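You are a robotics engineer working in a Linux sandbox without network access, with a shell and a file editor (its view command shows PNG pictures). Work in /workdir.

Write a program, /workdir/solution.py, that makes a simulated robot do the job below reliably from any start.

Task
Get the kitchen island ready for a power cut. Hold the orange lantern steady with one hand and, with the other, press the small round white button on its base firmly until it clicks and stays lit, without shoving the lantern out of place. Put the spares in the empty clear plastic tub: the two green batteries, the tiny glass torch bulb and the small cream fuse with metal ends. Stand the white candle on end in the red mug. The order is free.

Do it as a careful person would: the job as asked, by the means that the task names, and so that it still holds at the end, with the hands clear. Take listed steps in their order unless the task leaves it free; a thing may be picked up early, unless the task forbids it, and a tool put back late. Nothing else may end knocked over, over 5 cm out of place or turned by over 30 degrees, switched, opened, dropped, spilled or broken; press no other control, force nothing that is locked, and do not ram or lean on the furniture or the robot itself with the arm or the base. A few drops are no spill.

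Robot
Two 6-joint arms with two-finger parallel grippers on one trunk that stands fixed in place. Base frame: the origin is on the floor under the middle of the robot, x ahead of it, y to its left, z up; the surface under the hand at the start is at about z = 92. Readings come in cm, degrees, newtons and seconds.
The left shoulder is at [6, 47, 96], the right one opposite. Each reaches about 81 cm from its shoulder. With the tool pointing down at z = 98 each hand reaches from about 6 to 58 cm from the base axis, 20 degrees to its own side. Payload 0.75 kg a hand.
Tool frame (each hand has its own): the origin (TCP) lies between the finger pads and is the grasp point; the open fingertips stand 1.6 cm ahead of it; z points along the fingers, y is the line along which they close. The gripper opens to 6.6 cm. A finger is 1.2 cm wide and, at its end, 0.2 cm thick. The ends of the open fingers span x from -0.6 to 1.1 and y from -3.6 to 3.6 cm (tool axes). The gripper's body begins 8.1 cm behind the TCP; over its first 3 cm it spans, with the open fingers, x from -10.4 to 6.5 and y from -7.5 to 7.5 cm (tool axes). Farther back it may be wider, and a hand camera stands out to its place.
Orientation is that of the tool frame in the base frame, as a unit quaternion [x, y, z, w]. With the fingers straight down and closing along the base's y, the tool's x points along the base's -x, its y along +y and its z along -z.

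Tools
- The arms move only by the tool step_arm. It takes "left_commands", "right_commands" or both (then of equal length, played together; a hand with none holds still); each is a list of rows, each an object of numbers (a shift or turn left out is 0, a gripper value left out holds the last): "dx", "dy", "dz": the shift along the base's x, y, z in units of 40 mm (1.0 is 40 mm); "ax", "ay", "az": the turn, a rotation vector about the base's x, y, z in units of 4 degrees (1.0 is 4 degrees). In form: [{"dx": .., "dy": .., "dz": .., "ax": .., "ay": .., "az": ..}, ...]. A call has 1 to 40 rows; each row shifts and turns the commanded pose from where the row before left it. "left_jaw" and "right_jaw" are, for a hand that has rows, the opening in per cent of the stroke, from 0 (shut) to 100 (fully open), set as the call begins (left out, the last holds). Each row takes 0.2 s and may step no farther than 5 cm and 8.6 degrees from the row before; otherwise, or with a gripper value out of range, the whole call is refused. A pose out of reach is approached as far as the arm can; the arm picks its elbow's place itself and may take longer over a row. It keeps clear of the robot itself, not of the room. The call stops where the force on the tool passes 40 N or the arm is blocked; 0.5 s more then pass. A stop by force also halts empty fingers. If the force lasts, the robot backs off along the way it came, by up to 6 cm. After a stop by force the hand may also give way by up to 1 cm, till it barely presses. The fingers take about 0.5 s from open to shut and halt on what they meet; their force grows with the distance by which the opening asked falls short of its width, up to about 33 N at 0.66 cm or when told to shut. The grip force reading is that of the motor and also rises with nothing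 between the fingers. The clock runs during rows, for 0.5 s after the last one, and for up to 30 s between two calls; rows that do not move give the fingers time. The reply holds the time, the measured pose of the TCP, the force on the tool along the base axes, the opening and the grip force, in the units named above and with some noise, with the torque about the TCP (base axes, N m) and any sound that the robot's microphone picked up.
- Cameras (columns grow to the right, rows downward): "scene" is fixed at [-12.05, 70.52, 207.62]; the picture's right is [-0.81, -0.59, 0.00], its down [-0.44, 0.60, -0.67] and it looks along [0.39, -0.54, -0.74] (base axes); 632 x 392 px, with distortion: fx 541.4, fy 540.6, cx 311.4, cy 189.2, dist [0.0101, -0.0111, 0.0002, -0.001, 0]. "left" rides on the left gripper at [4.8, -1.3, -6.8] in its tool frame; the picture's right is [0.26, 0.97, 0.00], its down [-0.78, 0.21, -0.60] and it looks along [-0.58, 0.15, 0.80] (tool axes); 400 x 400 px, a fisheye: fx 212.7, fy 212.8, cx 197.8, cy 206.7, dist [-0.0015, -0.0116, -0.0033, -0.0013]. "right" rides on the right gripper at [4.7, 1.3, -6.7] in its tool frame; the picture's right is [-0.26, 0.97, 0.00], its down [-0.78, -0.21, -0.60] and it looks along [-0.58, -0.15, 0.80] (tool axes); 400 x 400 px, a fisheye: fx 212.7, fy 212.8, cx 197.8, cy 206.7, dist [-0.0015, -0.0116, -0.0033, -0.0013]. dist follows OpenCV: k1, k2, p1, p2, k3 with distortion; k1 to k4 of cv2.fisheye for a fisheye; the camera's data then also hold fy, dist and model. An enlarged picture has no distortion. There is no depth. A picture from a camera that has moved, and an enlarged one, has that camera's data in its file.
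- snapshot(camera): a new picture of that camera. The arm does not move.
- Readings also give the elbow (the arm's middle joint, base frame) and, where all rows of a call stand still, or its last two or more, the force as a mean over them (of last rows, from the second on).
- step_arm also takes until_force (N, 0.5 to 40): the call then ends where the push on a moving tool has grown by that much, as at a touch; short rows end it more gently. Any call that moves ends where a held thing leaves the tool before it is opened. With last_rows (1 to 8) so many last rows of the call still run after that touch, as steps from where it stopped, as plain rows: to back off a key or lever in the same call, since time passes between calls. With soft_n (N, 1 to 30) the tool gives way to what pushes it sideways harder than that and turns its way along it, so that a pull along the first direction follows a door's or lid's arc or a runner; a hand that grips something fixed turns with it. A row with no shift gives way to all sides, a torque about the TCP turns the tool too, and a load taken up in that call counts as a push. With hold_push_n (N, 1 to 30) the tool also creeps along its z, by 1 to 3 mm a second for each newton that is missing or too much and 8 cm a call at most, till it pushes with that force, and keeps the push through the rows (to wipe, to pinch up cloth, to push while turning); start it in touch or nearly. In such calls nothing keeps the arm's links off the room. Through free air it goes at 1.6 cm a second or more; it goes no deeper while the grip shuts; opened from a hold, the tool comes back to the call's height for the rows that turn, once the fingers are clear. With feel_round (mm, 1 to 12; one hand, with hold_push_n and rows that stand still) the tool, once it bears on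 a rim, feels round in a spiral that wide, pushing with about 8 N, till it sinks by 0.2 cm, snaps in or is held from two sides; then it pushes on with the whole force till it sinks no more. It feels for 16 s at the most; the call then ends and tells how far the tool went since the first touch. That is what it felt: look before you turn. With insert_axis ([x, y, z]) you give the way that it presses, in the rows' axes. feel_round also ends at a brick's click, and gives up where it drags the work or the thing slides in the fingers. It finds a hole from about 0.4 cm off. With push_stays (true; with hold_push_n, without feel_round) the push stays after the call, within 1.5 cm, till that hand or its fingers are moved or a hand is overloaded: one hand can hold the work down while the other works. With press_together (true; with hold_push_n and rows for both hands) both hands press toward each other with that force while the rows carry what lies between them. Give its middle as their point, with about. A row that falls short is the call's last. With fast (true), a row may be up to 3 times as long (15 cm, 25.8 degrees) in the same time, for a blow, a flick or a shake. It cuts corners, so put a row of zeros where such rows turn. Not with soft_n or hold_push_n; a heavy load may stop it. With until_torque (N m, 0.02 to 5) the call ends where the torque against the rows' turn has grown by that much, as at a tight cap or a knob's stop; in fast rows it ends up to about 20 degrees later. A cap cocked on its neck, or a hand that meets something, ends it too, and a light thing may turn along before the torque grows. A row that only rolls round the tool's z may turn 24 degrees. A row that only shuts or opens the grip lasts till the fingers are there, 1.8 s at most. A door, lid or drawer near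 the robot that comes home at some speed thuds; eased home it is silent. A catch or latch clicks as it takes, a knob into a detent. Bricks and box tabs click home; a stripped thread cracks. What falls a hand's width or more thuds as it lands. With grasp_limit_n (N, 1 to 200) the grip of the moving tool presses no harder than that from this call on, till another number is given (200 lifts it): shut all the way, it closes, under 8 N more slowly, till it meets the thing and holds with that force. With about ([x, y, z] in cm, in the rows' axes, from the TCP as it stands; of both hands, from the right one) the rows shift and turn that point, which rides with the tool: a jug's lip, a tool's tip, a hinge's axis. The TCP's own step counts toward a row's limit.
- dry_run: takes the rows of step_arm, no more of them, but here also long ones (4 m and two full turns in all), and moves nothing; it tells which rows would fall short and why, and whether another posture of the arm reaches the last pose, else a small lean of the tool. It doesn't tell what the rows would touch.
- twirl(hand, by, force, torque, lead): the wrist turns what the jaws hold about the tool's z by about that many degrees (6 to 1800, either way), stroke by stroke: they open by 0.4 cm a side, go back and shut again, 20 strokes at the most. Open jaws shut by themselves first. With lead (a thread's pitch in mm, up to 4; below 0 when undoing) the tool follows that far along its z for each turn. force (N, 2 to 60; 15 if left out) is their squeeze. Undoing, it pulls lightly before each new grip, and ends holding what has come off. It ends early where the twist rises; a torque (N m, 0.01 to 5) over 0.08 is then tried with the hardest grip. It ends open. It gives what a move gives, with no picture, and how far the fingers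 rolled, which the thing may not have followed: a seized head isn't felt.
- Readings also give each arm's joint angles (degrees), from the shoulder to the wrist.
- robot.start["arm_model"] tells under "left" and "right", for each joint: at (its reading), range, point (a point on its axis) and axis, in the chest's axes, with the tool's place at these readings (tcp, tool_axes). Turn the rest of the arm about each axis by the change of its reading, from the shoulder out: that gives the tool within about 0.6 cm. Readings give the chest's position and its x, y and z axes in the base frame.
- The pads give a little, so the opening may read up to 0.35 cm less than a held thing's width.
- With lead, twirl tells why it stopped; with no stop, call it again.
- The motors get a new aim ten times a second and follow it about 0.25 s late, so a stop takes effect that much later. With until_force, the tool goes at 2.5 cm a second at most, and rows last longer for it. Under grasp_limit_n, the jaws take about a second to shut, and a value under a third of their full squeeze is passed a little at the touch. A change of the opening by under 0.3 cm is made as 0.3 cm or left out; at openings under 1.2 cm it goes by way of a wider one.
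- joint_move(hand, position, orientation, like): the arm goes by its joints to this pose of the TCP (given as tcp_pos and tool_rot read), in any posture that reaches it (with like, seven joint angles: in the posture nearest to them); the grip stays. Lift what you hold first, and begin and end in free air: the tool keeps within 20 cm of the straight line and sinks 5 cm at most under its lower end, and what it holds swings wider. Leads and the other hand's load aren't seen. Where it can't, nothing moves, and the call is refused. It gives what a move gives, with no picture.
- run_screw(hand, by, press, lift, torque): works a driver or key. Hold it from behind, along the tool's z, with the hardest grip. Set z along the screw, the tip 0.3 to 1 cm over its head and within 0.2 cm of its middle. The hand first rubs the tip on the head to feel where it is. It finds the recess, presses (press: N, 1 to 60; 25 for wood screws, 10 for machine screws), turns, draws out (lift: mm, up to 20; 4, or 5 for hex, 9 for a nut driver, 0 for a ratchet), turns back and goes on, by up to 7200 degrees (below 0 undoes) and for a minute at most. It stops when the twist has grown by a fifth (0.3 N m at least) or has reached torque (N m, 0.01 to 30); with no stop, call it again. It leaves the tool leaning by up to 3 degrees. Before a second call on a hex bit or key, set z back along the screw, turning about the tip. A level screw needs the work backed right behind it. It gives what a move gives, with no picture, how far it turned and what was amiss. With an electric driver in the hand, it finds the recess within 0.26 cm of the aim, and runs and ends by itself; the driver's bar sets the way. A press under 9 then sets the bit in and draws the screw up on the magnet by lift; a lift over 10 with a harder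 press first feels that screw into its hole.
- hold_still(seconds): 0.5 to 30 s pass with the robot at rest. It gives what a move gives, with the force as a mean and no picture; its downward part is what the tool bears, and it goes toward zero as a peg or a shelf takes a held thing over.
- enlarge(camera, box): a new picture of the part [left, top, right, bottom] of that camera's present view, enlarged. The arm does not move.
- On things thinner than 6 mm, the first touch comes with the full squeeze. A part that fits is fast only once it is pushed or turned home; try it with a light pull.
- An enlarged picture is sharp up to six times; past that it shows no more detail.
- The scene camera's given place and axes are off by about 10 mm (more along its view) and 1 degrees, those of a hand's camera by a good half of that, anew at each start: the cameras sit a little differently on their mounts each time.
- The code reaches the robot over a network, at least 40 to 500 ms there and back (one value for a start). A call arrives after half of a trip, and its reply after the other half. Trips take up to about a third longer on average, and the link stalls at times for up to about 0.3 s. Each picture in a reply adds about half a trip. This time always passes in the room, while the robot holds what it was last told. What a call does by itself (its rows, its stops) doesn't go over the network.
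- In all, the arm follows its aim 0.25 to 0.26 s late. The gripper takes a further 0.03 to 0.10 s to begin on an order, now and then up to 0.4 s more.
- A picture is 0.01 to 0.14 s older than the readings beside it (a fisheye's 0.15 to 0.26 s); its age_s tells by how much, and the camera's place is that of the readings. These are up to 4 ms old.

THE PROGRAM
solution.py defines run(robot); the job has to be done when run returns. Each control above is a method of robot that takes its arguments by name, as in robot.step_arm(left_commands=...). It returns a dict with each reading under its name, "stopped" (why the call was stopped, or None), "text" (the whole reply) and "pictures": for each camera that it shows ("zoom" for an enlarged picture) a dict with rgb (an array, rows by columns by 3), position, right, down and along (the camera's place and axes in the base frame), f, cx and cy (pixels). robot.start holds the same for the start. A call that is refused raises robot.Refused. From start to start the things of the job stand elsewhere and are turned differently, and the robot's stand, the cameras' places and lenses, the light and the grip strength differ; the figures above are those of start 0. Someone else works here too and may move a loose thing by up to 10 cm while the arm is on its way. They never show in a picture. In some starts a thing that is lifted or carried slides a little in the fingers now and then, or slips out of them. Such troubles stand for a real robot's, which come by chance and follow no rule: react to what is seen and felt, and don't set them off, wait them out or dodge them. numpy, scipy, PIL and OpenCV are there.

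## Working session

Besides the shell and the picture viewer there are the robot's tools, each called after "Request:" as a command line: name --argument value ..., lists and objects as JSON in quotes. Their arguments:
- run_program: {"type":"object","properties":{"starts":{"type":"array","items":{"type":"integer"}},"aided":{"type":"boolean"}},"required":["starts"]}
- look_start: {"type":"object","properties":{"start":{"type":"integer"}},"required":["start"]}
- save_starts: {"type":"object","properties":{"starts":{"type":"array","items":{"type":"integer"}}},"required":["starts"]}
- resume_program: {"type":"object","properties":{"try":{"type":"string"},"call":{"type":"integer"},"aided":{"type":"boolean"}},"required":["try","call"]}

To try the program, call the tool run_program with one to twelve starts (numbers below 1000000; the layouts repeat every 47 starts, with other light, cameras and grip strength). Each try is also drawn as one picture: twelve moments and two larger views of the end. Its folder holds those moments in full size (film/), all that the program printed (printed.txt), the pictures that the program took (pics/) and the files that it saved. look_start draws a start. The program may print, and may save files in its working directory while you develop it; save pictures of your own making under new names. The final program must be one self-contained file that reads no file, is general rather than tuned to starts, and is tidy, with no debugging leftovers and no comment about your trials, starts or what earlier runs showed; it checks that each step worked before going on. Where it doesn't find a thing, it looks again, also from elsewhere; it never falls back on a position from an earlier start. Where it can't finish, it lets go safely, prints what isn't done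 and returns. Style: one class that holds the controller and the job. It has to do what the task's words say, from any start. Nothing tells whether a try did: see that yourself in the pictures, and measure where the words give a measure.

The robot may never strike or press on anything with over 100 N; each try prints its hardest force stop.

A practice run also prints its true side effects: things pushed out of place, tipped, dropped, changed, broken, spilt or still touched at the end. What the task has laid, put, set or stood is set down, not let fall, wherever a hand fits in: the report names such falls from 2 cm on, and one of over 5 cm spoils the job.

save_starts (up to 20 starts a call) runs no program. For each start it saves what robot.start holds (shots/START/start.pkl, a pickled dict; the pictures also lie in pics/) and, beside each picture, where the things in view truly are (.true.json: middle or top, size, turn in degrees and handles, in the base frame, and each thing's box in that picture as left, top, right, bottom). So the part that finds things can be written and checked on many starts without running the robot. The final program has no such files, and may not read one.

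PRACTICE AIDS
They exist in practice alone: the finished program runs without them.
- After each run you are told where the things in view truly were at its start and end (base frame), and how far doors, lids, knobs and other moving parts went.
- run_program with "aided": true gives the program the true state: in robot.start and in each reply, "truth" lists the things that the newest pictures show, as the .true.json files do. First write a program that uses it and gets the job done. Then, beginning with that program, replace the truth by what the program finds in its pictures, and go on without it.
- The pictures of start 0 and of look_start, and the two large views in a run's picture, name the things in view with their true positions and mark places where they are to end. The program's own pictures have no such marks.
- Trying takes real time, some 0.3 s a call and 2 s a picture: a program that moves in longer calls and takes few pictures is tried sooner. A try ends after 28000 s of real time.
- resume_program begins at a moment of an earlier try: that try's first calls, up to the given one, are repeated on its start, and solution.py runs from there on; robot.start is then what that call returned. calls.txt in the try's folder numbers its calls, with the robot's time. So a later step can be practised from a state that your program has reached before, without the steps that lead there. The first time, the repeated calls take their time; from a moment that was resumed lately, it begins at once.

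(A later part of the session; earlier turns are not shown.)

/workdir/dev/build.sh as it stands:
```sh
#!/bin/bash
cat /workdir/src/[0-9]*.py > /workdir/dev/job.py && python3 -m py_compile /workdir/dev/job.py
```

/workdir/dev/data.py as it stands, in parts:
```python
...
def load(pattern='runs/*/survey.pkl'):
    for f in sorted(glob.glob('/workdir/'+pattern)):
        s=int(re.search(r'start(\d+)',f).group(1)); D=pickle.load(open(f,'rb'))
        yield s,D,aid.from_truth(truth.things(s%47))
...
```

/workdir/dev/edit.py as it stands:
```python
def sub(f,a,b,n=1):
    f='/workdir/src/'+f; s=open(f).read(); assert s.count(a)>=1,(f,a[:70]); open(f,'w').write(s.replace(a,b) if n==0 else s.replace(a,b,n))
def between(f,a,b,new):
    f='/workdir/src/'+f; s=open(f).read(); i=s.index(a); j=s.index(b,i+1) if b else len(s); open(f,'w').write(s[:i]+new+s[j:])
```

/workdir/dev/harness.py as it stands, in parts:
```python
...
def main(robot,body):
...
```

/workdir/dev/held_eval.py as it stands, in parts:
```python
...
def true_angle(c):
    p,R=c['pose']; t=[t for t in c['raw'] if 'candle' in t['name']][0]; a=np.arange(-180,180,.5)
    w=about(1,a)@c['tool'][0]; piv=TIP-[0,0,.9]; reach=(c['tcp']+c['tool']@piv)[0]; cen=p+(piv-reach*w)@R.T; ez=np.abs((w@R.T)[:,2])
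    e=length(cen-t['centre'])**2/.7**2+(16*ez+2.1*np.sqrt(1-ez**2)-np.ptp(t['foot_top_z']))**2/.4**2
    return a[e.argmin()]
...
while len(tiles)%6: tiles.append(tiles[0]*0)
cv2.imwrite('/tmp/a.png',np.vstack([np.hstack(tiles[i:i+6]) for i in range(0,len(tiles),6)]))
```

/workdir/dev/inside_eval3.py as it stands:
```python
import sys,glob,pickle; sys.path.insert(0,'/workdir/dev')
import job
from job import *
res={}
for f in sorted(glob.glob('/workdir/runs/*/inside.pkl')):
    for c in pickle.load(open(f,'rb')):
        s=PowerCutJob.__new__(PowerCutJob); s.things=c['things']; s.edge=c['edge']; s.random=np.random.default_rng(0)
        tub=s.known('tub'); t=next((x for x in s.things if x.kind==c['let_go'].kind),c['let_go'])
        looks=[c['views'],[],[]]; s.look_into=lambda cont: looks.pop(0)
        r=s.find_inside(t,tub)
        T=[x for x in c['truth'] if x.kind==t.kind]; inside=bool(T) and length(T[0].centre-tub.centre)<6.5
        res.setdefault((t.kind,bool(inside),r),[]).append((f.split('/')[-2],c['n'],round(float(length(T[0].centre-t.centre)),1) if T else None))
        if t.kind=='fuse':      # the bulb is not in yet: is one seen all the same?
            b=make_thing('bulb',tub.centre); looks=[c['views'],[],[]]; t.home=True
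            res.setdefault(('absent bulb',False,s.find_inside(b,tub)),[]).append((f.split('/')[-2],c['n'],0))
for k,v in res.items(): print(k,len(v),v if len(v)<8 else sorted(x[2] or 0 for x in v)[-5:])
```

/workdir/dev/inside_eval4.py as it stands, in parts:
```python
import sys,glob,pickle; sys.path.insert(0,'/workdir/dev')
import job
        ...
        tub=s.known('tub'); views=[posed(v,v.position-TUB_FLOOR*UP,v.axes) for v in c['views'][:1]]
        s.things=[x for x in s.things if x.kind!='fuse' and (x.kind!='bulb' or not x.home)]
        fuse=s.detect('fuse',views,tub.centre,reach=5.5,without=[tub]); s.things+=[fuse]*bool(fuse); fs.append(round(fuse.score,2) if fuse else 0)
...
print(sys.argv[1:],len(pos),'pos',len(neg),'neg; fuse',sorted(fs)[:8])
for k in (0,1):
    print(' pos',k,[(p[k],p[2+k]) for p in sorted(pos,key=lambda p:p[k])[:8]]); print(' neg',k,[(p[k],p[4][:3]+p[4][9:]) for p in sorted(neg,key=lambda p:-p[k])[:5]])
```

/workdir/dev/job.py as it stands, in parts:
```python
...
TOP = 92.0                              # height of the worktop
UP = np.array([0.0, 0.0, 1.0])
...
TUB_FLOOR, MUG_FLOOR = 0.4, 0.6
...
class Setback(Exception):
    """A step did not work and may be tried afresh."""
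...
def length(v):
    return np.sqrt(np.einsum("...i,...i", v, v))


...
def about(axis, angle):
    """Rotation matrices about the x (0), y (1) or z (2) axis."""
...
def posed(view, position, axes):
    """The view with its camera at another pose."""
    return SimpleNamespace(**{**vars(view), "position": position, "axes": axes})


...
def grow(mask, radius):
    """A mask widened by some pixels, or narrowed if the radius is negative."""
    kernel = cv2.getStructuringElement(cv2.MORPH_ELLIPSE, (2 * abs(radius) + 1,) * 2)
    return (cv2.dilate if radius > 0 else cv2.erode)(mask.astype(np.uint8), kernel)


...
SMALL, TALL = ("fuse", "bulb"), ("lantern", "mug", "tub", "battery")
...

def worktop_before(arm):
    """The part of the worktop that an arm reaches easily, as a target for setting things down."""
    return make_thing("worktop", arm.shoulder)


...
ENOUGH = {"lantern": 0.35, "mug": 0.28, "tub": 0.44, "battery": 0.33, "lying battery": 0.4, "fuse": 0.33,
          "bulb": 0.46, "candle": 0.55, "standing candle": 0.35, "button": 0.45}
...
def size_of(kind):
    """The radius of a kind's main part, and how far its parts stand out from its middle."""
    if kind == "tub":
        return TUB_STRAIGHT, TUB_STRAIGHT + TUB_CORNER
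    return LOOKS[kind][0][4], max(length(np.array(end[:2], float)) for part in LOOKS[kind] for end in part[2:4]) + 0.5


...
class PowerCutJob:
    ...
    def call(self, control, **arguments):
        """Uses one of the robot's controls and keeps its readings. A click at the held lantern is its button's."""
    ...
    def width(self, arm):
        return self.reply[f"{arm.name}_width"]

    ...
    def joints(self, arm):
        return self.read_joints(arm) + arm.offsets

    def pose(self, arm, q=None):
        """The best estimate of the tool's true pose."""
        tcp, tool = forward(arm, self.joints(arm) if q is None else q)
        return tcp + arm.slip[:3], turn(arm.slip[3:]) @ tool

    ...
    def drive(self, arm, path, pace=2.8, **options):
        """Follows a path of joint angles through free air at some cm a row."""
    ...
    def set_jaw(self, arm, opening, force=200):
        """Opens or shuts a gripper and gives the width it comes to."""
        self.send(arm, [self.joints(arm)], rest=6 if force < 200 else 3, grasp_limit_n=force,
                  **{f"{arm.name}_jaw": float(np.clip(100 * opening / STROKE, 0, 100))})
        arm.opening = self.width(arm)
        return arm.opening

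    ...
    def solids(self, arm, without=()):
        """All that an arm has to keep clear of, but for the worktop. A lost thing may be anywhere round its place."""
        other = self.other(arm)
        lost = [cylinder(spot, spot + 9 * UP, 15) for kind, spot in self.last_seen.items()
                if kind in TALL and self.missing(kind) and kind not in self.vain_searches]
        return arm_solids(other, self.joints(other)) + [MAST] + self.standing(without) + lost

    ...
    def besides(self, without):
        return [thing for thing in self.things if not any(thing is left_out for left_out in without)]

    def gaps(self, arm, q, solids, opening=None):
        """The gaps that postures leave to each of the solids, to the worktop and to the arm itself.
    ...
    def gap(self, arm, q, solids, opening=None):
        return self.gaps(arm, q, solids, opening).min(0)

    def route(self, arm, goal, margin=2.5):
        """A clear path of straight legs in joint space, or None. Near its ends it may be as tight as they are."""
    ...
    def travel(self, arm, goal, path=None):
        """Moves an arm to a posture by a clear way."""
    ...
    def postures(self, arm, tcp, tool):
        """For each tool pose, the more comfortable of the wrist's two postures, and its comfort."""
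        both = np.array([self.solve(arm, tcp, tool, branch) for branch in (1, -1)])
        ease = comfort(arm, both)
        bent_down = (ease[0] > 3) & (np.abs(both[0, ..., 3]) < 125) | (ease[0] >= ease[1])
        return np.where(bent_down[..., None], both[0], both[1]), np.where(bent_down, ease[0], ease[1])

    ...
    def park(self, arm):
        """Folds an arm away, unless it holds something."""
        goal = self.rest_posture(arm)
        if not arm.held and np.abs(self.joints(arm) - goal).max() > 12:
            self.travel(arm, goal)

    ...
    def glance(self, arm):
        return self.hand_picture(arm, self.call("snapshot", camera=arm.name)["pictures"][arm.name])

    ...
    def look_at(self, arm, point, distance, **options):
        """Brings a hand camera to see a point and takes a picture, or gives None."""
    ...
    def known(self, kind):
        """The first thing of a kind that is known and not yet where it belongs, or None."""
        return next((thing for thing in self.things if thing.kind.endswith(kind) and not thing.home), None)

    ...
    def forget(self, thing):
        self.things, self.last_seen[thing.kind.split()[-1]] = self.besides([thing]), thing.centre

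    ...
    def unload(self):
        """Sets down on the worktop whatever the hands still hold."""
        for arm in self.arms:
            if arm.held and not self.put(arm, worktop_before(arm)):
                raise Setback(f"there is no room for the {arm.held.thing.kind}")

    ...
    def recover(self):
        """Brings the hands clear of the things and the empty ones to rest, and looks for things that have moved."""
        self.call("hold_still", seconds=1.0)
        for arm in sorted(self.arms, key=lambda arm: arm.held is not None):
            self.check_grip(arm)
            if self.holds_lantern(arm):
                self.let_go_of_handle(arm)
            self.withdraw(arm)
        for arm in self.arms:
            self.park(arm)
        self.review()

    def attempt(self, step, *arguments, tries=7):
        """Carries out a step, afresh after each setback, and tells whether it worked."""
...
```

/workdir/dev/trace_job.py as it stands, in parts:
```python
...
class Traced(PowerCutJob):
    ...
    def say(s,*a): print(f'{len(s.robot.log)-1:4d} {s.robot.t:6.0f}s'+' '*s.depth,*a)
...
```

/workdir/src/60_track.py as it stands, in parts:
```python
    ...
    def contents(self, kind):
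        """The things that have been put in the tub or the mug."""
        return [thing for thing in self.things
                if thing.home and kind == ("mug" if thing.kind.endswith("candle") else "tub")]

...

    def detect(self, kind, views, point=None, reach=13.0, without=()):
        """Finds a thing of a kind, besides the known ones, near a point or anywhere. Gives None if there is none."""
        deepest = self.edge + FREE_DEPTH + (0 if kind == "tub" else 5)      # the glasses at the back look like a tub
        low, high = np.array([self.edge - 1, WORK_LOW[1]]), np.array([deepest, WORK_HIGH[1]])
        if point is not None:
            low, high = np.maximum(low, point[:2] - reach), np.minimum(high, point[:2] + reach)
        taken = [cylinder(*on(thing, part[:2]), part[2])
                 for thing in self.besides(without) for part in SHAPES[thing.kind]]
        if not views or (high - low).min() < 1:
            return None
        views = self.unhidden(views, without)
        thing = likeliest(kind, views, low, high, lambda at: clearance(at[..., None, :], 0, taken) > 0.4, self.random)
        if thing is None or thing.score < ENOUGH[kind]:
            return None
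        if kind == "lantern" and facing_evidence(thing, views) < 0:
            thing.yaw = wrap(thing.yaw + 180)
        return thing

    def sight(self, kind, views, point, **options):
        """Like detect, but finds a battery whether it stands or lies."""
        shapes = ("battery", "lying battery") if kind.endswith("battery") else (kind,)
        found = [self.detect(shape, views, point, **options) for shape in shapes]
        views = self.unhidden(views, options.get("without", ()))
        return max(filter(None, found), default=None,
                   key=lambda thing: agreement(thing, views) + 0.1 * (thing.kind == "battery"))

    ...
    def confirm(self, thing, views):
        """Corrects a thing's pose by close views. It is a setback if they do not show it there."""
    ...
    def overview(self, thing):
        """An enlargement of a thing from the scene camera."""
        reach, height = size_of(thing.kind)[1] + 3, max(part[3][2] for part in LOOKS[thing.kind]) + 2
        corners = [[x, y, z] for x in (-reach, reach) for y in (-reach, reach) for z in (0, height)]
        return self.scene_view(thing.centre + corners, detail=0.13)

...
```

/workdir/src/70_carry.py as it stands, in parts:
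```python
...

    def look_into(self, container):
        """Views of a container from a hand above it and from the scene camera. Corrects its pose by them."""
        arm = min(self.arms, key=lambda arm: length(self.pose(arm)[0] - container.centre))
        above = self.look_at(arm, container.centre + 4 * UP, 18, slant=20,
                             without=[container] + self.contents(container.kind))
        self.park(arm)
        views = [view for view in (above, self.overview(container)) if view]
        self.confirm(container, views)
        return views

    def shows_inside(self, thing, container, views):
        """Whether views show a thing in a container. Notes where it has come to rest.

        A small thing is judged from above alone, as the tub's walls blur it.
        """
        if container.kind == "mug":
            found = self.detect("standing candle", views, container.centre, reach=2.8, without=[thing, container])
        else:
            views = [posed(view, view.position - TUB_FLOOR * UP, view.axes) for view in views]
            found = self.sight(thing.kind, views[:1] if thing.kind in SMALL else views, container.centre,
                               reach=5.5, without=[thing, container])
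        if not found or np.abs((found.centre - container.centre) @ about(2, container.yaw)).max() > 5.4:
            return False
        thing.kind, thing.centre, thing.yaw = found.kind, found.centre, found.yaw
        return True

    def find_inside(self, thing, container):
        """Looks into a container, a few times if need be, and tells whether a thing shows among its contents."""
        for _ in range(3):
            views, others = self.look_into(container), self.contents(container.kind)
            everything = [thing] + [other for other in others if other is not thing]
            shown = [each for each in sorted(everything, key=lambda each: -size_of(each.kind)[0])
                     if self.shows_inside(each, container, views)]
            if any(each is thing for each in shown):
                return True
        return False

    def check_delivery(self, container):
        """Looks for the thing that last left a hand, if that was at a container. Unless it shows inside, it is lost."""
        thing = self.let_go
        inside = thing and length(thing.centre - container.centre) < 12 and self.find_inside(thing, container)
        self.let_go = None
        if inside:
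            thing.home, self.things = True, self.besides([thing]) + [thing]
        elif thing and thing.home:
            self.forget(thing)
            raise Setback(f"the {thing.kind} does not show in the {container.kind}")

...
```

```bash
cd /workdir; sed -e "s/^lo,hi=.*//; s/^old=COLOURS.*//; s/^LOOKS\['cap'\].*/g=LOOKS['bulb'][1]; LOOKS['cap']=[LOOKS['bulb'][0],(g[0],float(sys.argv[1]))+g[2:]]; ENOUGH['cap']=0; ENOUGH['bulb']=0/; s/for k in (0,1):/print(' errs',sorted(p[3] for p in pos)[-8:])\nfor k in (1,):/" dev/inside_eval4.py > dev/inside_eval5.py
python3 dev/inside_eval5.py 0.1 > /tmp/o1.txt & python3 dev/inside_eval5.py 0.2; wait; cat /tmp/o1.txt;  python3 dev/inside_eval5.py 0.35 > /tmp/o1.txt & python3 dev/inside_eval5.py 0.5; wait; cat /tmp/o1.txt
```

```text
['0.2'] 55 pos 56 neg; fuse [0, 0.44, 0.45, 0.47, 0.51, 0.52, 0.53, 0.53]
 errs [1.6, 1.6, 1.7, 1.8, 1.9, 2.0, 2.4, 2.9]
 pos 1 [(0.47, 0.5), (0.48, 1.2), (0.53, 0.3), (0.53, 0.8), (0.54, 0.8), (0.57, 0.8), (0.57, 0.1), (0.59, 0.2)]
 neg 1 [(0.72, '029208'), (0.66, '029211'), (0.57, '03511011'), (0.46, '027194'), (0.4, '030237')]
['0.1'] 55 pos 56 neg; fuse [0, 0.44, 0.45, 0.47, 0.51, 0.52, 0.53, 0.53]
 errs [1.6, 1.6, 1.8, 1.9, 1.9, 2.0, 2.4, 2.9]
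 pos 1 [(0.49, 0.5), (0.51, 1.2), (0.54, 0.3), (0.55, 0.8), (0.57, 0.6), (0.59, 0.8), (0.6, 0.2), (0.61, 0.2)]
 neg 1 [(0.75, '029208'), (0.69, '029211'), (0.61, '03511011'), (0.49, '027194'), (0.43, '030237')]
['0.5'] 55 pos 56 neg; fuse [0, 0.44, 0.45, 0.47, 0.51, 0.52, 0.53, 0.53]
 errs [1.7, 1.7, 1.9, 1.9, 1.9, 2.0, 2.4, 2.9]
 pos 1 [(0.41, 0.8), (0.43, 1.2), (0.5, 0.3), (0.51, 0.1), (0.52, 0.8), (0.52, 0.8), (0.54, 0.8), (0.54, 0.4)]
 neg 1 [(0.67, '029208'), (0.59, '029211'), (0.48, '03511011'), (0.39, '027194'), (0.34, '030237')]
['0.35'] 55 pos 56 neg; fuse [0, 0.44, 0.45, 0.47, 0.51, 0.52, 0.53, 0.53]
 errs [1.6, 1.7, 1.7, 1.8, 1.9, 2.0, 2.4, 2.9]
 pos 1 [(0.45, 0.5), (0.45, 1.2), (0.51, 0.3), (0.52, 0.8), (0.53, 0.8), (0.53, 0.1), (0.56, 0.8), (0.57, 0.2)]
 neg 1 [(0.7, '029208'), (0.6, '029211'), (0.52, '03511011'), (0.42, '027194'), (0.37, '030237')]
```

```bash
cd /workdir; cat > /tmp/ab.py <<'EOF'
import sys,glob,pickle; sys.path.insert(0,'/workdir/dev')
import job
from job import *
tiles=[]
for run in ['028_start199','029_start208','029_start211','035_start11011','027_start194','030_start237','032_start34','032_start39']:
    c=pickle.load(open(f'/workdir/runs/{run}/inside.pkl','rb'))[0]
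    v=c['views'][0]; im=np.ascontiguousarray(v.rgb[...,::-1]); k=3
    im=cv2.resize(im[130:250,130:270],None,fx=k,fy=k,interpolation=cv2.INTER_CUBIC); m=cv2.resize(v.seen[130:250,130:270],None,fx=k,fy=k,interpolation=cv2.INTER_NEAREST)
    cv2.drawContours(im,cv2.findContours(m,cv2.RETR_LIST,cv2.CHAIN_APPROX_NONE)[0],-1,(0,0,255),1); cv2.putText(im,run,(3,15),0,0.5,(0,0,255),1); tiles.append(im)
cv2.imwrite('/tmp/a.png',np.vstack([np.hstack(tiles[:4]),np.hstack(tiles[4:])]))
EOF
python3 /tmp/ab.py
```

```text
(no output)
```

View /tmp/a.png

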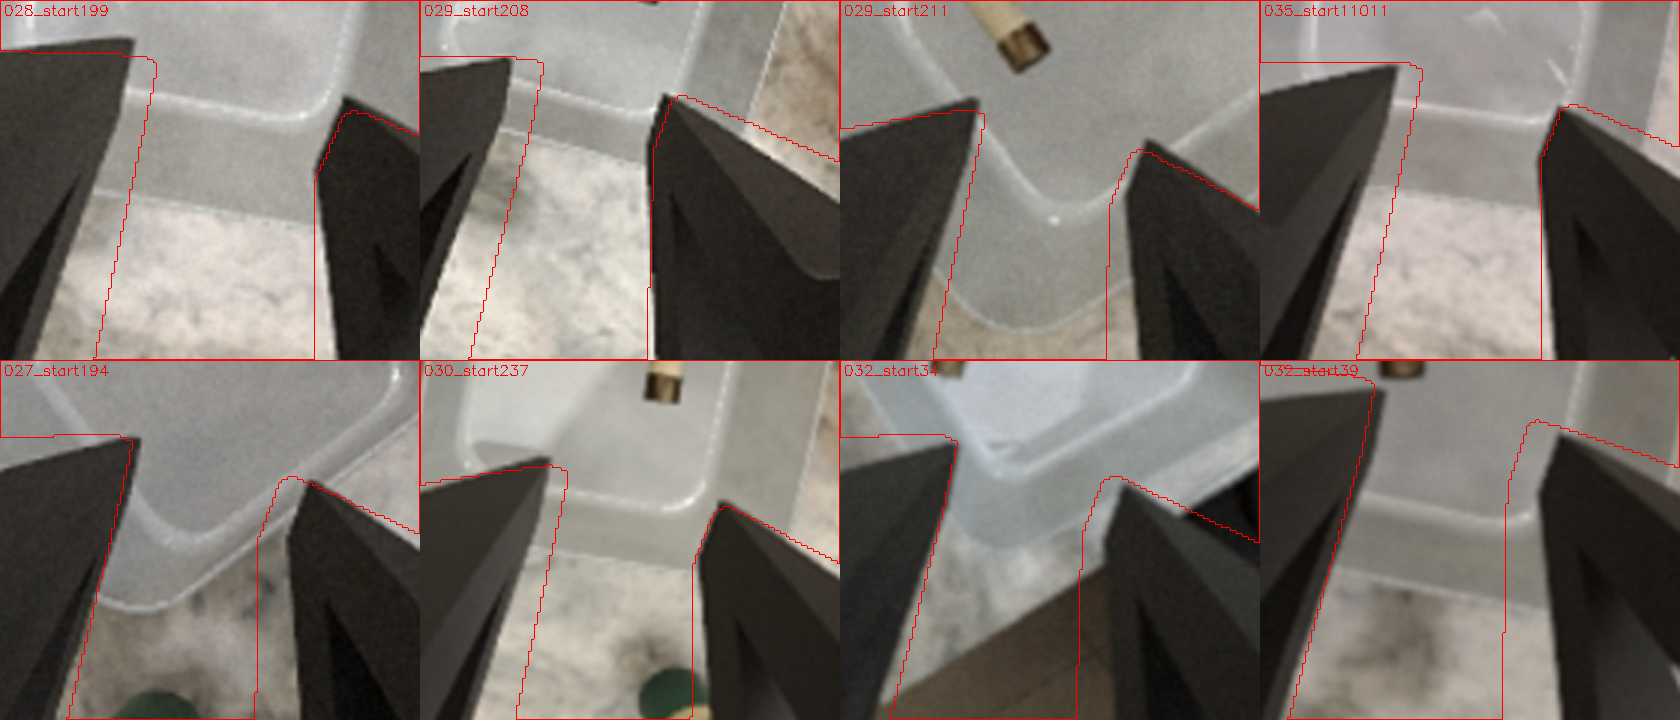

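```bash
cd /workdir; sed -i "s/^        s.things=\[x for x in s.things if x.kind!='fuse'/        views[0].seen=grow(views[0].seen,-int(sys.argv[2]))\n&/; s/for k in (1,):/for k in (0,1):/" dev/inside_eval5.py
python3 dev/inside_eval5.py 0.2 5 > /tmp/o1.txt & python3 dev/inside_eval5.py 0.2 8; wait; cat /tmp/o1.txt
```

```text
['0.2', '8'] 55 pos 56 neg; fuse [0, 0.44, 0.45, 0.47, 0.47, 0.51, 0.52, 0.53]
 errs [1.5, 1.6, 1.6, 1.8, 1.9, 2.0, 2.4, 2.9]
 pos 0 [(0.37, 1.2), (0.42, 0.7), (0.45, 1.2), (0.47, 0.3), (0.48, 0.4), (0.49, 0.8), (0.5, 0.9), (0.51, 0.6)]
 neg 0 [(0.21, '029217'), (0.2, '027194'), (0.2, '028196'), (0.2, '029209'), (0.2, '029218')]
 pos 1 [(0.47, 0.5), (0.48, 1.2), (0.53, 0.3), (0.53, 0.8), (0.54, 0.8), (0.57, 0.8), (0.57, 0.1), (0.59, 0.2)]
 neg 1 [(0.0, '027189'), (0.0, '027190'), (0.0, '027191'), (0.0, '027192'), (0.0, '027193')]
['0.2', '5'] 55 pos 56 neg; fuse [0, 0.44, 0.45, 0.47, 0.51, 0.52, 0.53, 0.53]
 errs [1.5, 1.6, 1.6, 1.8, 1.9, 2.0, 2.4, 2.9]
 pos 0 [(0.37, 1.2), (0.42, 0.7), (0.45, 1.2), (0.47, 0.3), (0.48, 0.4), (0.49, 0.8), (0.5, 0.4), (0.51, 0.6)]
 neg 0 [(0.22, '030236'), (0.21, '029217'), (0.2, '027194'), (0.2, '028196'), (0.2, '029209')]
 pos 1 [(0.47, 0.5), (0.48, 1.2), (0.53, 0.3), (0.53, 0.8), (0.54, 0.8), (0.57, 0.8), (0.57, 0.1), (0.59, 0.2)]
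 neg 1 [(0.0, '027189'), (0.0, '027190'), (0.0, '027191'), (0.0, '027192'), (0.0, '027193')]
```

```bash
cd /workdir; PYTHONPATH=dev python3 - <<'EOF'
from edit import sub, between
sub('60_track.py','def detect(self, kind, views, point=None, reach=13.0, without=()):','def detect(self, kind, views, point=None, reach=13.0, without=(), enough=None):')
sub('60_track.py','if thing is None or thing.score < ENOUGH[kind]:','if thing is None or thing.score < (enough or ENOUGH[kind]):')
between('70_carry.py','    def look_into(','    def check_delivery(','''    def look_into(self, container):
        """Views of a container from a hand above it and from the scene camera. Corrects its pose by them."""
        arm = min(self.arms, key=lambda arm: length(self.pose(arm)[0] - container.centre))
        above = self.look_at(arm, container.centre + 4 * UP, 18, slant=20,
                             without=[container] + self.contents(container.kind))
        if above:
            above.seen = grow(above.seen, -6)       # the very tip of a finger would pass for a metal cap
        self.park(arm)
        views = [view for view in (above, self.overview(container)) if view]
        self.confirm(container, views)
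        return views

    def shows_inside(self, thing, container, views):
        """Whether views show a thing in a container. Notes where it has come to rest.

        A small thing is judged from above alone, and leniently, as nothing else in the tub is like it.
        """
        views = [posed(view, view.position - TUB_FLOOR * UP, view.axes) for view in views]
        where = {"point": container.centre, "without": [thing, container]}
        if container.kind == "mug":
            found = self.detect("standing candle", views, reach=2.8, **where)
        elif thing.kind in SMALL:
            found = self.detect(thing.kind, views[:1], reach=5.5, enough=0.3, **where)
        else:
            found = self.sight(thing.kind, views, reach=5.5, **where)
        if not found or np.abs((found.centre - container.centre) @ about(2, container.yaw)).max() > 5.4:
            return False
        thing.kind, thing.centre, thing.yaw = found.kind, found.centre, found.yaw
        return True

    def find_inside(self, thing, container):
        """Looks into a container, a few times if need be, and tells whether a thing shows among its contents."""
        others = [other for other in self.contents(container.kind) if other is not thing]
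        biggest_first = sorted([thing] + others, key=lambda each: -size_of(each.kind)[0])
        for _ in range(3):
            views = self.look_into(container)
            if any([self.shows_inside(each, container, views) and each is thing for each in biggest_first]):
                return True
        return False

''')
EOF
bash dev/build.sh; sed -i "s/^        looks=\[c\['views'\],\[\],\[\]\]; s.look_into/        c['views'][0].seen=grow(c['views'][0].seen,-6)\n&/" dev/inside_eval3.py; python3 dev/inside_eval3.py; sed -n '/def check_delivery/,/def unload/p' src/70_carry.py
```

```text
('fuse', True, True) 55 [0.8, 0.8, 1.0, 1.1, 1.3]
('absent bulb', False, False) 56 [0, 0, 0, 0, 0]
('bulb', True, True) 55 [1.7, 1.9, 1.9, 1.9, 2.9]
('fuse', False, False) 1 [('029_start214', 45, 6.3)]
    def check_delivery(self, container):
        """Looks for the thing that last left a hand, if that was at a container. Unless it shows inside, it is lost."""
        thing = self.let_go
        inside = thing and length(thing.centre - container.centre) < 12 and self.find_inside(thing, container)
        self.let_go = None
        if inside:
            thing.home, self.things = True, self.besides([thing]) + [thing]
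        elif thing and thing.home:
            self.forget(thing)
            raise Setback(f"the {thing.kind} does not show in the {container.kind}")

    def unload(self):
```

```bash
cd /workdir; PYTHONPATH=dev python3 - <<'EOF'
from edit import sub, between
sub('30_things.py','''def worktop_before(arm):''','''def container_for(thing):
    return "mug" if thing.kind.endswith("candle") else "tub"


def worktop_before(arm):''')
sub('60_track.py','''        return [thing for thing in self.things
                if thing.home and kind == ("mug" if thing.kind.endswith("candle") else "tub")]
''','''        return [thing for thing in self.things if thing.home and container_for(thing) == kind]
''')
between('70_carry.py','    def check_delivery(','    def unload(','''    def check_delivery(self, container):
        """Looks for the thing that last left a hand, if it was meant for a container. Unless inside, it is lost."""
        thing = self.let_go
        if thing is None or container_for(thing) != container.kind:
            return
        inside = length(thing.centre - container.centre) < 12 and self.find_inside(thing, container)
        self.let_go = None
        if inside:
            thing.home, self.things = True, self.besides([thing]) + [thing]
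        elif thing.home:
            self.forget(thing)
            raise Setback(f"the {thing.kind} does not show in the {container.kind}")

''')
EOF
bash dev/build.sh
cat >> dev/trace_job.py <<'EOF'
_cs=job.candle_shift
def candle_shift(*a): c=_cs(*a); print('      candle shift',c.round(1)); return c
job.candle_shift=candle_shift
EOF
cat > dev/exp_turned.py <<'EOF'
"""Practice only: lets the candle swing in a loosened grip once, to exercise the recovery."""
import sys,shutil; sys.path.insert(0,'/workdir/dev')
import trace_job, harness, job
from job import *
class T(trace_job.Traced):
    done=False
    def candle(s):
        s.call('snapshot',camera='scene'); t=[t for t in s.raw if 'candle' in t['name']]
        return t[0] if t else None
    def put(s,arm,target):
        if not s.done:
            s.done=True; rnd=np.random.default_rng(1); keep=arm.held.spheres
            arm.held.spheres=np.vstack([keep,[[0,0,9,3.]]])
            for _ in range(400):
                g=arm.held.grasp; tool=about(2,rnd.uniform(-180,180))@g.tool; tcp=np.array([rnd.uniform(36,52),arm.shoulder[1]+rnd.uniform(-8,14),TOP+rnd.uniform(24,29)])
                q,ease=s.postures(arm,tcp,tool)
                if ease>3 and s.gap(arm,q,s.solids(arm))>4 and length(tcp-s.known('lantern').centre-20*UP)>21:
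                    path=s.route(arm,q)
                    if path: s.travel(arm,q,path); break
            arm.held.spheres=keep
            for k in range(7):
                s.set_jaw(arm,0,1); q=s.joints(arm)
                if k: s.drive(arm,[q+[0,0,0,0,3,0],q-[0,0,0,0,3,0]]*k+[q],pace=6)
                s.call('hold_still',seconds=1+k/2); s.set_jaw(arm,0); s.glance(arm)
                t=[t for t in s.raw if 'candle' in t['name']]; s.say('swing',k,t and t[0]['foot_top_z'],s.width(arm))
                if s.width(arm)<1 or t and np.ptp(t[0]['foot_top_z'])>8: break
        return super().put(arm,target)
def body(robot):
    s=T(robot); s.attempt(s.survey); print('RESULT',s.attempt(s.deliver,'candle','mug'),s.attempt(s.unload))
def run(robot):
    shutil.copy('/workdir/dev/job.py','job.py'); harness.main(robot,body)
EOF
cp dev/exp_turned.py solution.py
```

```text
(no output)
```

Request:
run_program --starts '[300,302,307,308,310,311]' --aided true

```text
start 300: the program ran to its end; ended at 167 s after 77 calls; force stops 0; side effects: none; picture: runs/038_start300/film.png
truly, at the start (base frame, cm): wind-up lantern middle [55.2, -17.1, 105.4], turned -110.0 degrees; lantern switch middle [49.2, -14.9, 96.5], slid to -0.0 (shut 0.0, open 0.4); torch battery middle [43.8, 28.9, 95.0], turned 62.0 degrees; food tub middle [56.5, 10.2, 95.5], turned -80.0 degrees; torch battery middle [48.6, 21.5, 95.0], turned -150.0 degrees; torch bulb middle [37.6, -7.4, 92.6], turned 53.0 degrees; cartridge fuse middle [37.1, 20.6, 92.7], turned -131.0 degrees; household candle middle [50.9, -32.8, 93.1], turned -75.0 degrees; red mug middle [52.8, -46.4, 96.5], turned 40.0 degrees; sugar cane stick middle [64.2, 43.0, 93.4], turned -176.0 degrees
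truly, at the end (base frame, cm): wind-up lantern middle [55.2, -17.1, 105.4], turned -110.0 degrees; lantern switch middle [49.2, -14.9, 96.5], slid to -0.0 (shut 0.0, open 0.4); torch battery middle [43.8, 28.9, 95.0], turned 62.0 degrees; food tub middle [56.5, 10.2, 95.5], turned -80.0 degrees; torch battery middle [48.6, 21.5, 95.0], turned -150.0 degrees; torch bulb middle [37.6, -7.4, 92.6], turned 53.0 degrees; cartridge fuse middle [37.1, 20.6, 92.7], turned -131.0 degrees; household candle middle [51.6, -47.3, 100.6], turned -170.0 degrees; red mug middle [52.8, -46.4, 96.5], turned 40.0 degrees; lantern crank middle [52.1, -25.4, 95.5], turned to 0.1 degrees (shut 0.0, open 360.0)
truly, parts that move: lantern switch slides from 0 (shut) to 4 (open) mm: -0 at the start, -0 to -0 on the way, -0 at the end; lantern crank turns from 0 (shut) to 360 (open) degrees: 0.1 at the start, 0.1 to 0.1 on the way, 0.1 at the end; island bowl cupboard left drawer slides from 0 (shut) to 300 (open) mm: 0 at the start, 0 to 0 on the way, 0 at the end; cane mill crank turns from 0 (shut) to 360 (open) degrees: -0 at the start, -0 to -0 on the way, -0 at the end; island bowl cupboard right drawer slides from 0 (shut) to 300 (open) mm: 0 at the start, 0 to 0 on the way, 0 at the end; island gadget cupboard left drawer slides from 0 (shut) to 300 (open) mm: 0 at the start, 0 to 0 on the way, 0 at the end

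start 302: the program ran to its end; ended at 156 s after 88 calls; force stops 0; side effects: none; picture: runs/038_start302/film.png
truly, at the start (base frame, cm): wind-up lantern middle [56.8, 4.1, 105.4], turned -120.0 degrees; lantern switch middle [51.3, 7.2, 96.5], slid to -0.0 (shut 0.0, open 0.4); torch battery middle [53.2, 35.9, 95.0], turned -124.0 degrees; food tub middle [59.0, 24.0, 95.5], turned -6.0 degrees; torch battery middle [56.3, 44.5, 95.0], turned 59.0 degrees; torch bulb middle [41.6, 7.2, 92.6], turned -114.0 degrees; cartridge fuse middle [42.4, 27.7, 92.7], turned -94.0 degrees; household candle middle [43.4, -15.8, 93.0], turned 162.0 degrees; red mug middle [58.6, -19.6, 96.5], turned -45.0 degrees
truly, at the end (base frame, cm): wind-up lantern middle [56.8, 4.1, 105.4], turned -120.0 degrees; lantern switch middle [51.3, 7.2, 96.5], slid to -0.0 (shut 0.0, open 0.4); torch battery middle [53.2, 35.9, 95.0], turned -124.0 degrees; food tub middle [59.0, 24.0, 95.5], turned -6.0 degrees; torch battery middle [56.3, 44.5, 95.0], turned 59.0 degrees; torch bulb middle [41.6, 7.2, 92.6], turned -114.0 degrees; cartridge fuse middle [42.4, 27.7, 92.7], turned -94.0 degrees; household candle middle [57.2, -18.3, 100.6], turned 166.0 degrees; red mug middle [58.6, -19.6, 96.5], turned -45.0 degrees
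truly, parts that move: lantern switch slides from 0 (shut) to 4 (open) mm: -0 at the start, -0 to -0 on the way, -0 at the end; island bowl cupboard right drawer slides from 0 (shut) to 300 (open) mm: 0 at the start, 0 to 0 on the way, 0 at the end; lantern crank turns from 0 (shut) to 360 (open) degrees: 0 at the start, 0 to 0 on the way, 0 at the end; island gadget cupboard left drawer slides from 0 (shut) to 300 (open) mm: 0 at the start, 0 to 0 on the way, 0 at the end; island gadget cupboard right drawer slides from 0 (shut) to 300 (open) mm: 0 at the start, 0 to 0 on the way, 0 at the end

start 307: the program ran to its end; ended at 203 s after 108 calls; force stops 0; side effects: none; picture: runs/038_start307/film.png
truly, at the start (base frame, cm): wind-up lantern middle [46.8, -8.3, 105.4], turned -148.0 degrees; lantern switch middle [43.4, -2.9, 96.5], slid to -0.0 (shut 0.0, open 0.4); torch battery middle [38.5, 13.6, 95.0], turned -134.0 degrees; food tub middle [52.3, 14.1, 95.5], turned -97.0 degrees; torch battery middle [45.1, 34.2, 95.0], turned 65.0 degrees; torch bulb middle [50.6, 3.0, 92.6], turned -1.0 degrees; cartridge fuse middle [32.8, 26.3, 92.7], turned 177.0 degrees; household candle middle [33.4, -16.8, 93.0], turned -169.0 degrees; red mug middle [43.8, -41.4, 96.5], turned -23.0 degrees; lantern crank middle [39.3, -13.1, 95.5], turned to 0.0 degrees (shut 0.0, open 360.0); juice glass middle [62.0, -28.0, 96.8], turned 90.0 degrees; fried plantain piece middle [67.6, -48.4, 93.9], turned 90.0 degrees; fried plantain piece middle [67.6, -43.6, 93.9], turned 90.0 degrees; island gadget cupboard right drawer middle [46.8, -61.6, 76.8], slid to 0.0 (shut 0.0, open 30.0)
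truly, at the end (base frame, cm): wind-up lantern middle [46.8, -8.3, 105.4], turned -148.0 degrees; lantern switch middle [43.4, -2.9, 96.5], slid to -0.0 (shut 0.0, open 0.4); torch battery middle [38.5, 13.6, 95.0], turned -134.0 degrees; food tub middle [52.3, 14.1, 95.5], turned -97.0 degrees; torch battery middle [45.1, 34.2, 95.0], turned 65.0 degrees; torch bulb middle [50.6, 3.0, 92.6], turned -1.0 degrees; cartridge fuse middle [32.8, 26.3, 92.7], turned 177.0 degrees; household candle middle [42.2, -41.6, 100.6], turned -155.0 degrees; red mug middle [43.8, -41.4, 96.5], turned -23.0 degrees; sugar cane stick middle [59.2, 48.0, 93.4], turned -176.0 degrees; lantern crank middle [39.3, -13.1, 95.5], turned to 0.0 degrees (shut 0.0, open 360.0); sugar cane stick middle [62.8, 48.0, 93.4], turned -4.0 degrees
truly, parts that move: lantern switch slides from 0 (shut) to 4 (open) mm: -0 at the start, -0 to -0 on the way, -0 at the end; lantern crank turns from 0 (shut) to 360 (open) degrees: 0 at the start, 0 to 0 on the way, 0 at the end; island gadget cupboard right drawer slides from 0 (shut) to 300 (open) mm: 0 at the start, 0 to 0 on the way, 0 at the end; cane mill crank turns from 0 (shut) to 360 (open) degrees: -0 at the start, -0 to -0 on the way, -0 at the end; island gadget cupboard left drawer slides from 0 (shut) to 300 (open) mm: 0 at the start, 0 to 0 on the way, 0 at the end

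start 308: the program ran to its end; ended at 142 s after 76 calls; force stops 0; side effects: lantern was pushed out of place; picture: runs/038_start308/film.png
truly, at the start (base frame, cm): wind-up lantern middle [52.1, -21.4, 105.4], turned 98.0 degrees; torch battery middle [40.1, 7.0, 95.0], turned 87.0 degrees; food tub middle [55.4, -1.2, 95.5], turned -19.0 degrees; torch battery middle [48.8, 31.9, 95.0], turned 83.0 degrees; torch bulb middle [41.4, -4.5, 92.6], turned -72.0 degrees; cartridge fuse middle [50.2, 9.6, 92.7], turned -103.0 degrees; household candle middle [38.8, -35.3, 93.0], turned 165.0 degrees; red mug middle [50.1, -36.5, 96.5], turned -153.0 degrees; lantern crank middle [50.8, -12.6, 95.5], turned to 0.0 degrees (shut 0.0, open 360.0); sugar cane stick middle [64.2, 43.0, 93.4], turned -176.0 degrees
truly, at the end (base frame, cm): wind-up lantern middle [53.7, -26.5, 105.4], turned 163.0 degrees; lantern switch middle [55.6, -20.4, 96.5], slid to -0.0 (shut 0.0, open 0.4); torch battery middle [40.1, 7.0, 95.0], turned 87.0 degrees; food tub middle [55.4, -1.2, 95.5], turned -19.0 degrees; torch battery middle [48.8, 31.9, 95.0], turned 83.0 degrees; torch bulb middle [41.4, -4.5, 92.6], turned -72.0 degrees; cartridge fuse middle [50.2, 9.6, 92.7], turned -103.0 degrees; household candle middle [53.7, -38.7, 100.5], turned -19.0 degrees; red mug middle [50.6, -37.4, 96.5], turned -164.0 degrees; lantern crank middle [45.2, -23.8, 95.5], turned to -0.1 degrees (shut 0.0, open 360.0)
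truly, parts that move: lantern crank turns from 0 (shut) to 360 (open) degrees: 0 at the start, -0.1 to 0 on the way, -0.1 at the end; lantern switch slides from 0 (shut) to 4 (open) mm: -0 at the start, -0 to -0 on the way, -0 at the end; island bowl cupboard left drawer slides from 0 (shut) to 300 (open) mm: 0 at the start, 0 to 0 on the way, 0 at the end; cane mill crank turns from 0 (shut) to 360 (open) degrees: -0 at the start, -0 to -0 on the way, -0 at the end; island bowl cupboard right drawer slides from 0 (shut) to 300 (open) mm: 0 at the start, 0 to 0 on the way, 0 at the end; island gadget cupboard left drawer slides from 0 (shut) to 300 (open) mm: 0 at the start, 0 to 0 on the way, 0 at the end

start 310: the program ran to its end; ended at 159 s after 86 calls; force stops 0; side effects: none; picture: runs/038_start310/film.png
truly, at the start (base frame, cm): wind-up lantern middle [48.6, -10.5, 105.4], turned -177.0 degrees; lantern switch middle [48.3, -4.2, 96.5], slid to -0.0 (shut 0.0, open 0.4); torch battery middle [36.9, 39.1, 95.0], turned -169.0 degrees; food tub middle [49.7, 20.5, 95.5], turned -177.0 degrees; torch battery middle [54.0, 31.2, 95.0], turned -139.0 degrees; torch bulb middle [47.1, 11.2, 92.6], turned -51.0 degrees; cartridge fuse middle [31.4, 24.4, 92.7], turned -152.0 degrees; household candle middle [34.2, -6.7, 93.0], turned 164.0 degrees; red mug middle [44.9, -33.2, 96.5], turned 9.0 degrees; lantern crank middle [39.7, -10.9, 95.5], turned to 0.0 degrees (shut 0.0, open 360.0); island gadget cupboard right drawer middle [46.8, -51.7, 76.8], slid to 0.0 (shut 0.0, open 30.0); coconut piece middle [63.7, 19.3, 93.1], turned 96.0 degrees; coconut piece middle [63.7, 24.7, 93.1], turned 105.0 degrees; fried plantain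 piece middle [67.6, -38.4, 93.9], turned 90.0 degrees; juice glass middle [63.0, 5.0, 96.8], turned 90.0 degrees
truly, at the end (base frame, cm): wind-up lantern middle [48.6, -10.5, 105.4], turned -177.0 degrees; lantern switch middle [48.3, -4.2, 96.5], slid to -0.0 (shut 0.0, open 0.4); torch battery middle [36.9, 39.1, 95.0], turned -169.0 degrees; food tub middle [49.7, 20.5, 95.5], turned -177.0 degrees; torch battery middle [54.0, 31.2, 95.0], turned -139.0 degrees; torch bulb middle [47.1, 11.2, 92.6], turned -51.0 degrees; cartridge fuse middle [31.4, 24.4, 92.7], turned -152.0 degrees; household candle middle [43.0, -34.0, 100.6], turned 3.0 degrees; red mug middle [44.9, -33.2, 96.5], turned 8.0 degrees; sugar cane stick middle [59.2, 58.0, 93.4], turned -176.0 degrees; juice glass middle [62.0, 40.0, 96.8], turned 90.0 degrees
truly, parts that move: lantern switch slides from 0 (shut) to 4 (open) mm: -0 at the start, -0 to -0 on the way, -0 at the end; lantern crank turns from 0 (shut) to 360 (open) degrees: 0 at the start, 0 to 0 on the way, 0 at the end; island gadget cupboard right drawer slides from 0 (shut) to 300 (open) mm: 0 at the start, 0 to 0 on the way, 0 at the end; island bowl cupboard right drawer slides from 0 (shut) to 300 (open) mm: 0 at the start, 0 to 0 on the way, 0 at the end; island gadget cupboard left drawer slides from 0 (shut) to 300 (open) mm: 0 at the start, 0 to 0 on the way, 0 at the end

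start 311: the program ran to its end; ended at 226 s after 112 calls; force stops 0; side effects: none; picture: runs/038_start311/film.png
truly, at the start (base frame, cm): wind-up lantern middle [62.1, -1.6, 105.4], turned -35.0 degrees; lantern switch middle [58.4, -6.8, 96.5], slid to -0.0 (shut 0.0, open 0.4); torch battery middle [60.5, 31.7, 95.0], turned -155.0 degrees; food tub middle [65.0, 19.8, 95.5], turned -89.0 degrees; torch battery middle [54.2, 30.9, 95.0], turned -57.0 degrees; torch bulb middle [46.4, 17.7, 92.6], turned -55.0 degrees; cartridge fuse middle [47.4, 10.0, 92.7], turned 64.0 degrees; household candle middle [52.2, -24.9, 93.0], turned 20.0 degrees; red mug middle [58.8, -43.6, 96.5], turned -72.0 degrees
truly, at the end (base frame, cm): wind-up lantern middle [62.1, -1.6, 105.4], turned -35.0 degrees; lantern switch middle [58.4, -6.8, 96.5], slid to -0.0 (shut 0.0, open 0.4); torch battery middle [60.5, 31.7, 95.0], turned -155.0 degrees; food tub middle [65.0, 19.8, 95.5], turned -89.0 degrees; torch battery middle [54.2, 30.9, 95.0], turned -57.0 degrees; torch bulb middle [46.4, 17.7, 92.6], turned -55.0 degrees; cartridge fuse middle [47.4, 10.0, 92.7], turned 64.0 degrees; household candle middle [58.1, -41.4, 100.6], turned 167.0 degrees; red mug middle [58.8, -43.6, 96.5], turned -72.0 degrees
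truly, parts that move: lantern switch slides from 0 (shut) to 4 (open) mm: -0 at the start, -0 to -0 on the way, -0 at the end; island bowl cupboard left drawer slides from 0 (shut) to 300 (open) mm: 0 at the start, 0 to 0 on the way, 0 at the end; island bowl cupboard right drawer slides from 0 (shut) to 300 (open) mm: 0 at the start, 0 to 0 on the way, 0 at the end; lantern crank turns from 0 (shut) to 360 (open) degrees: 0 at the start, 0 to 0 on the way, 0 at the end; island gadget cupboard right drawer slides from 0 (shut) to 300 (open) mm: 0 at the start, 0 to 0 on the way, 0 at the end; island gadget cupboard left drawer slides from 0 (shut) to 300 (open) mm: 0 at the start, 0 to 0 on the way, 0 at the end
```

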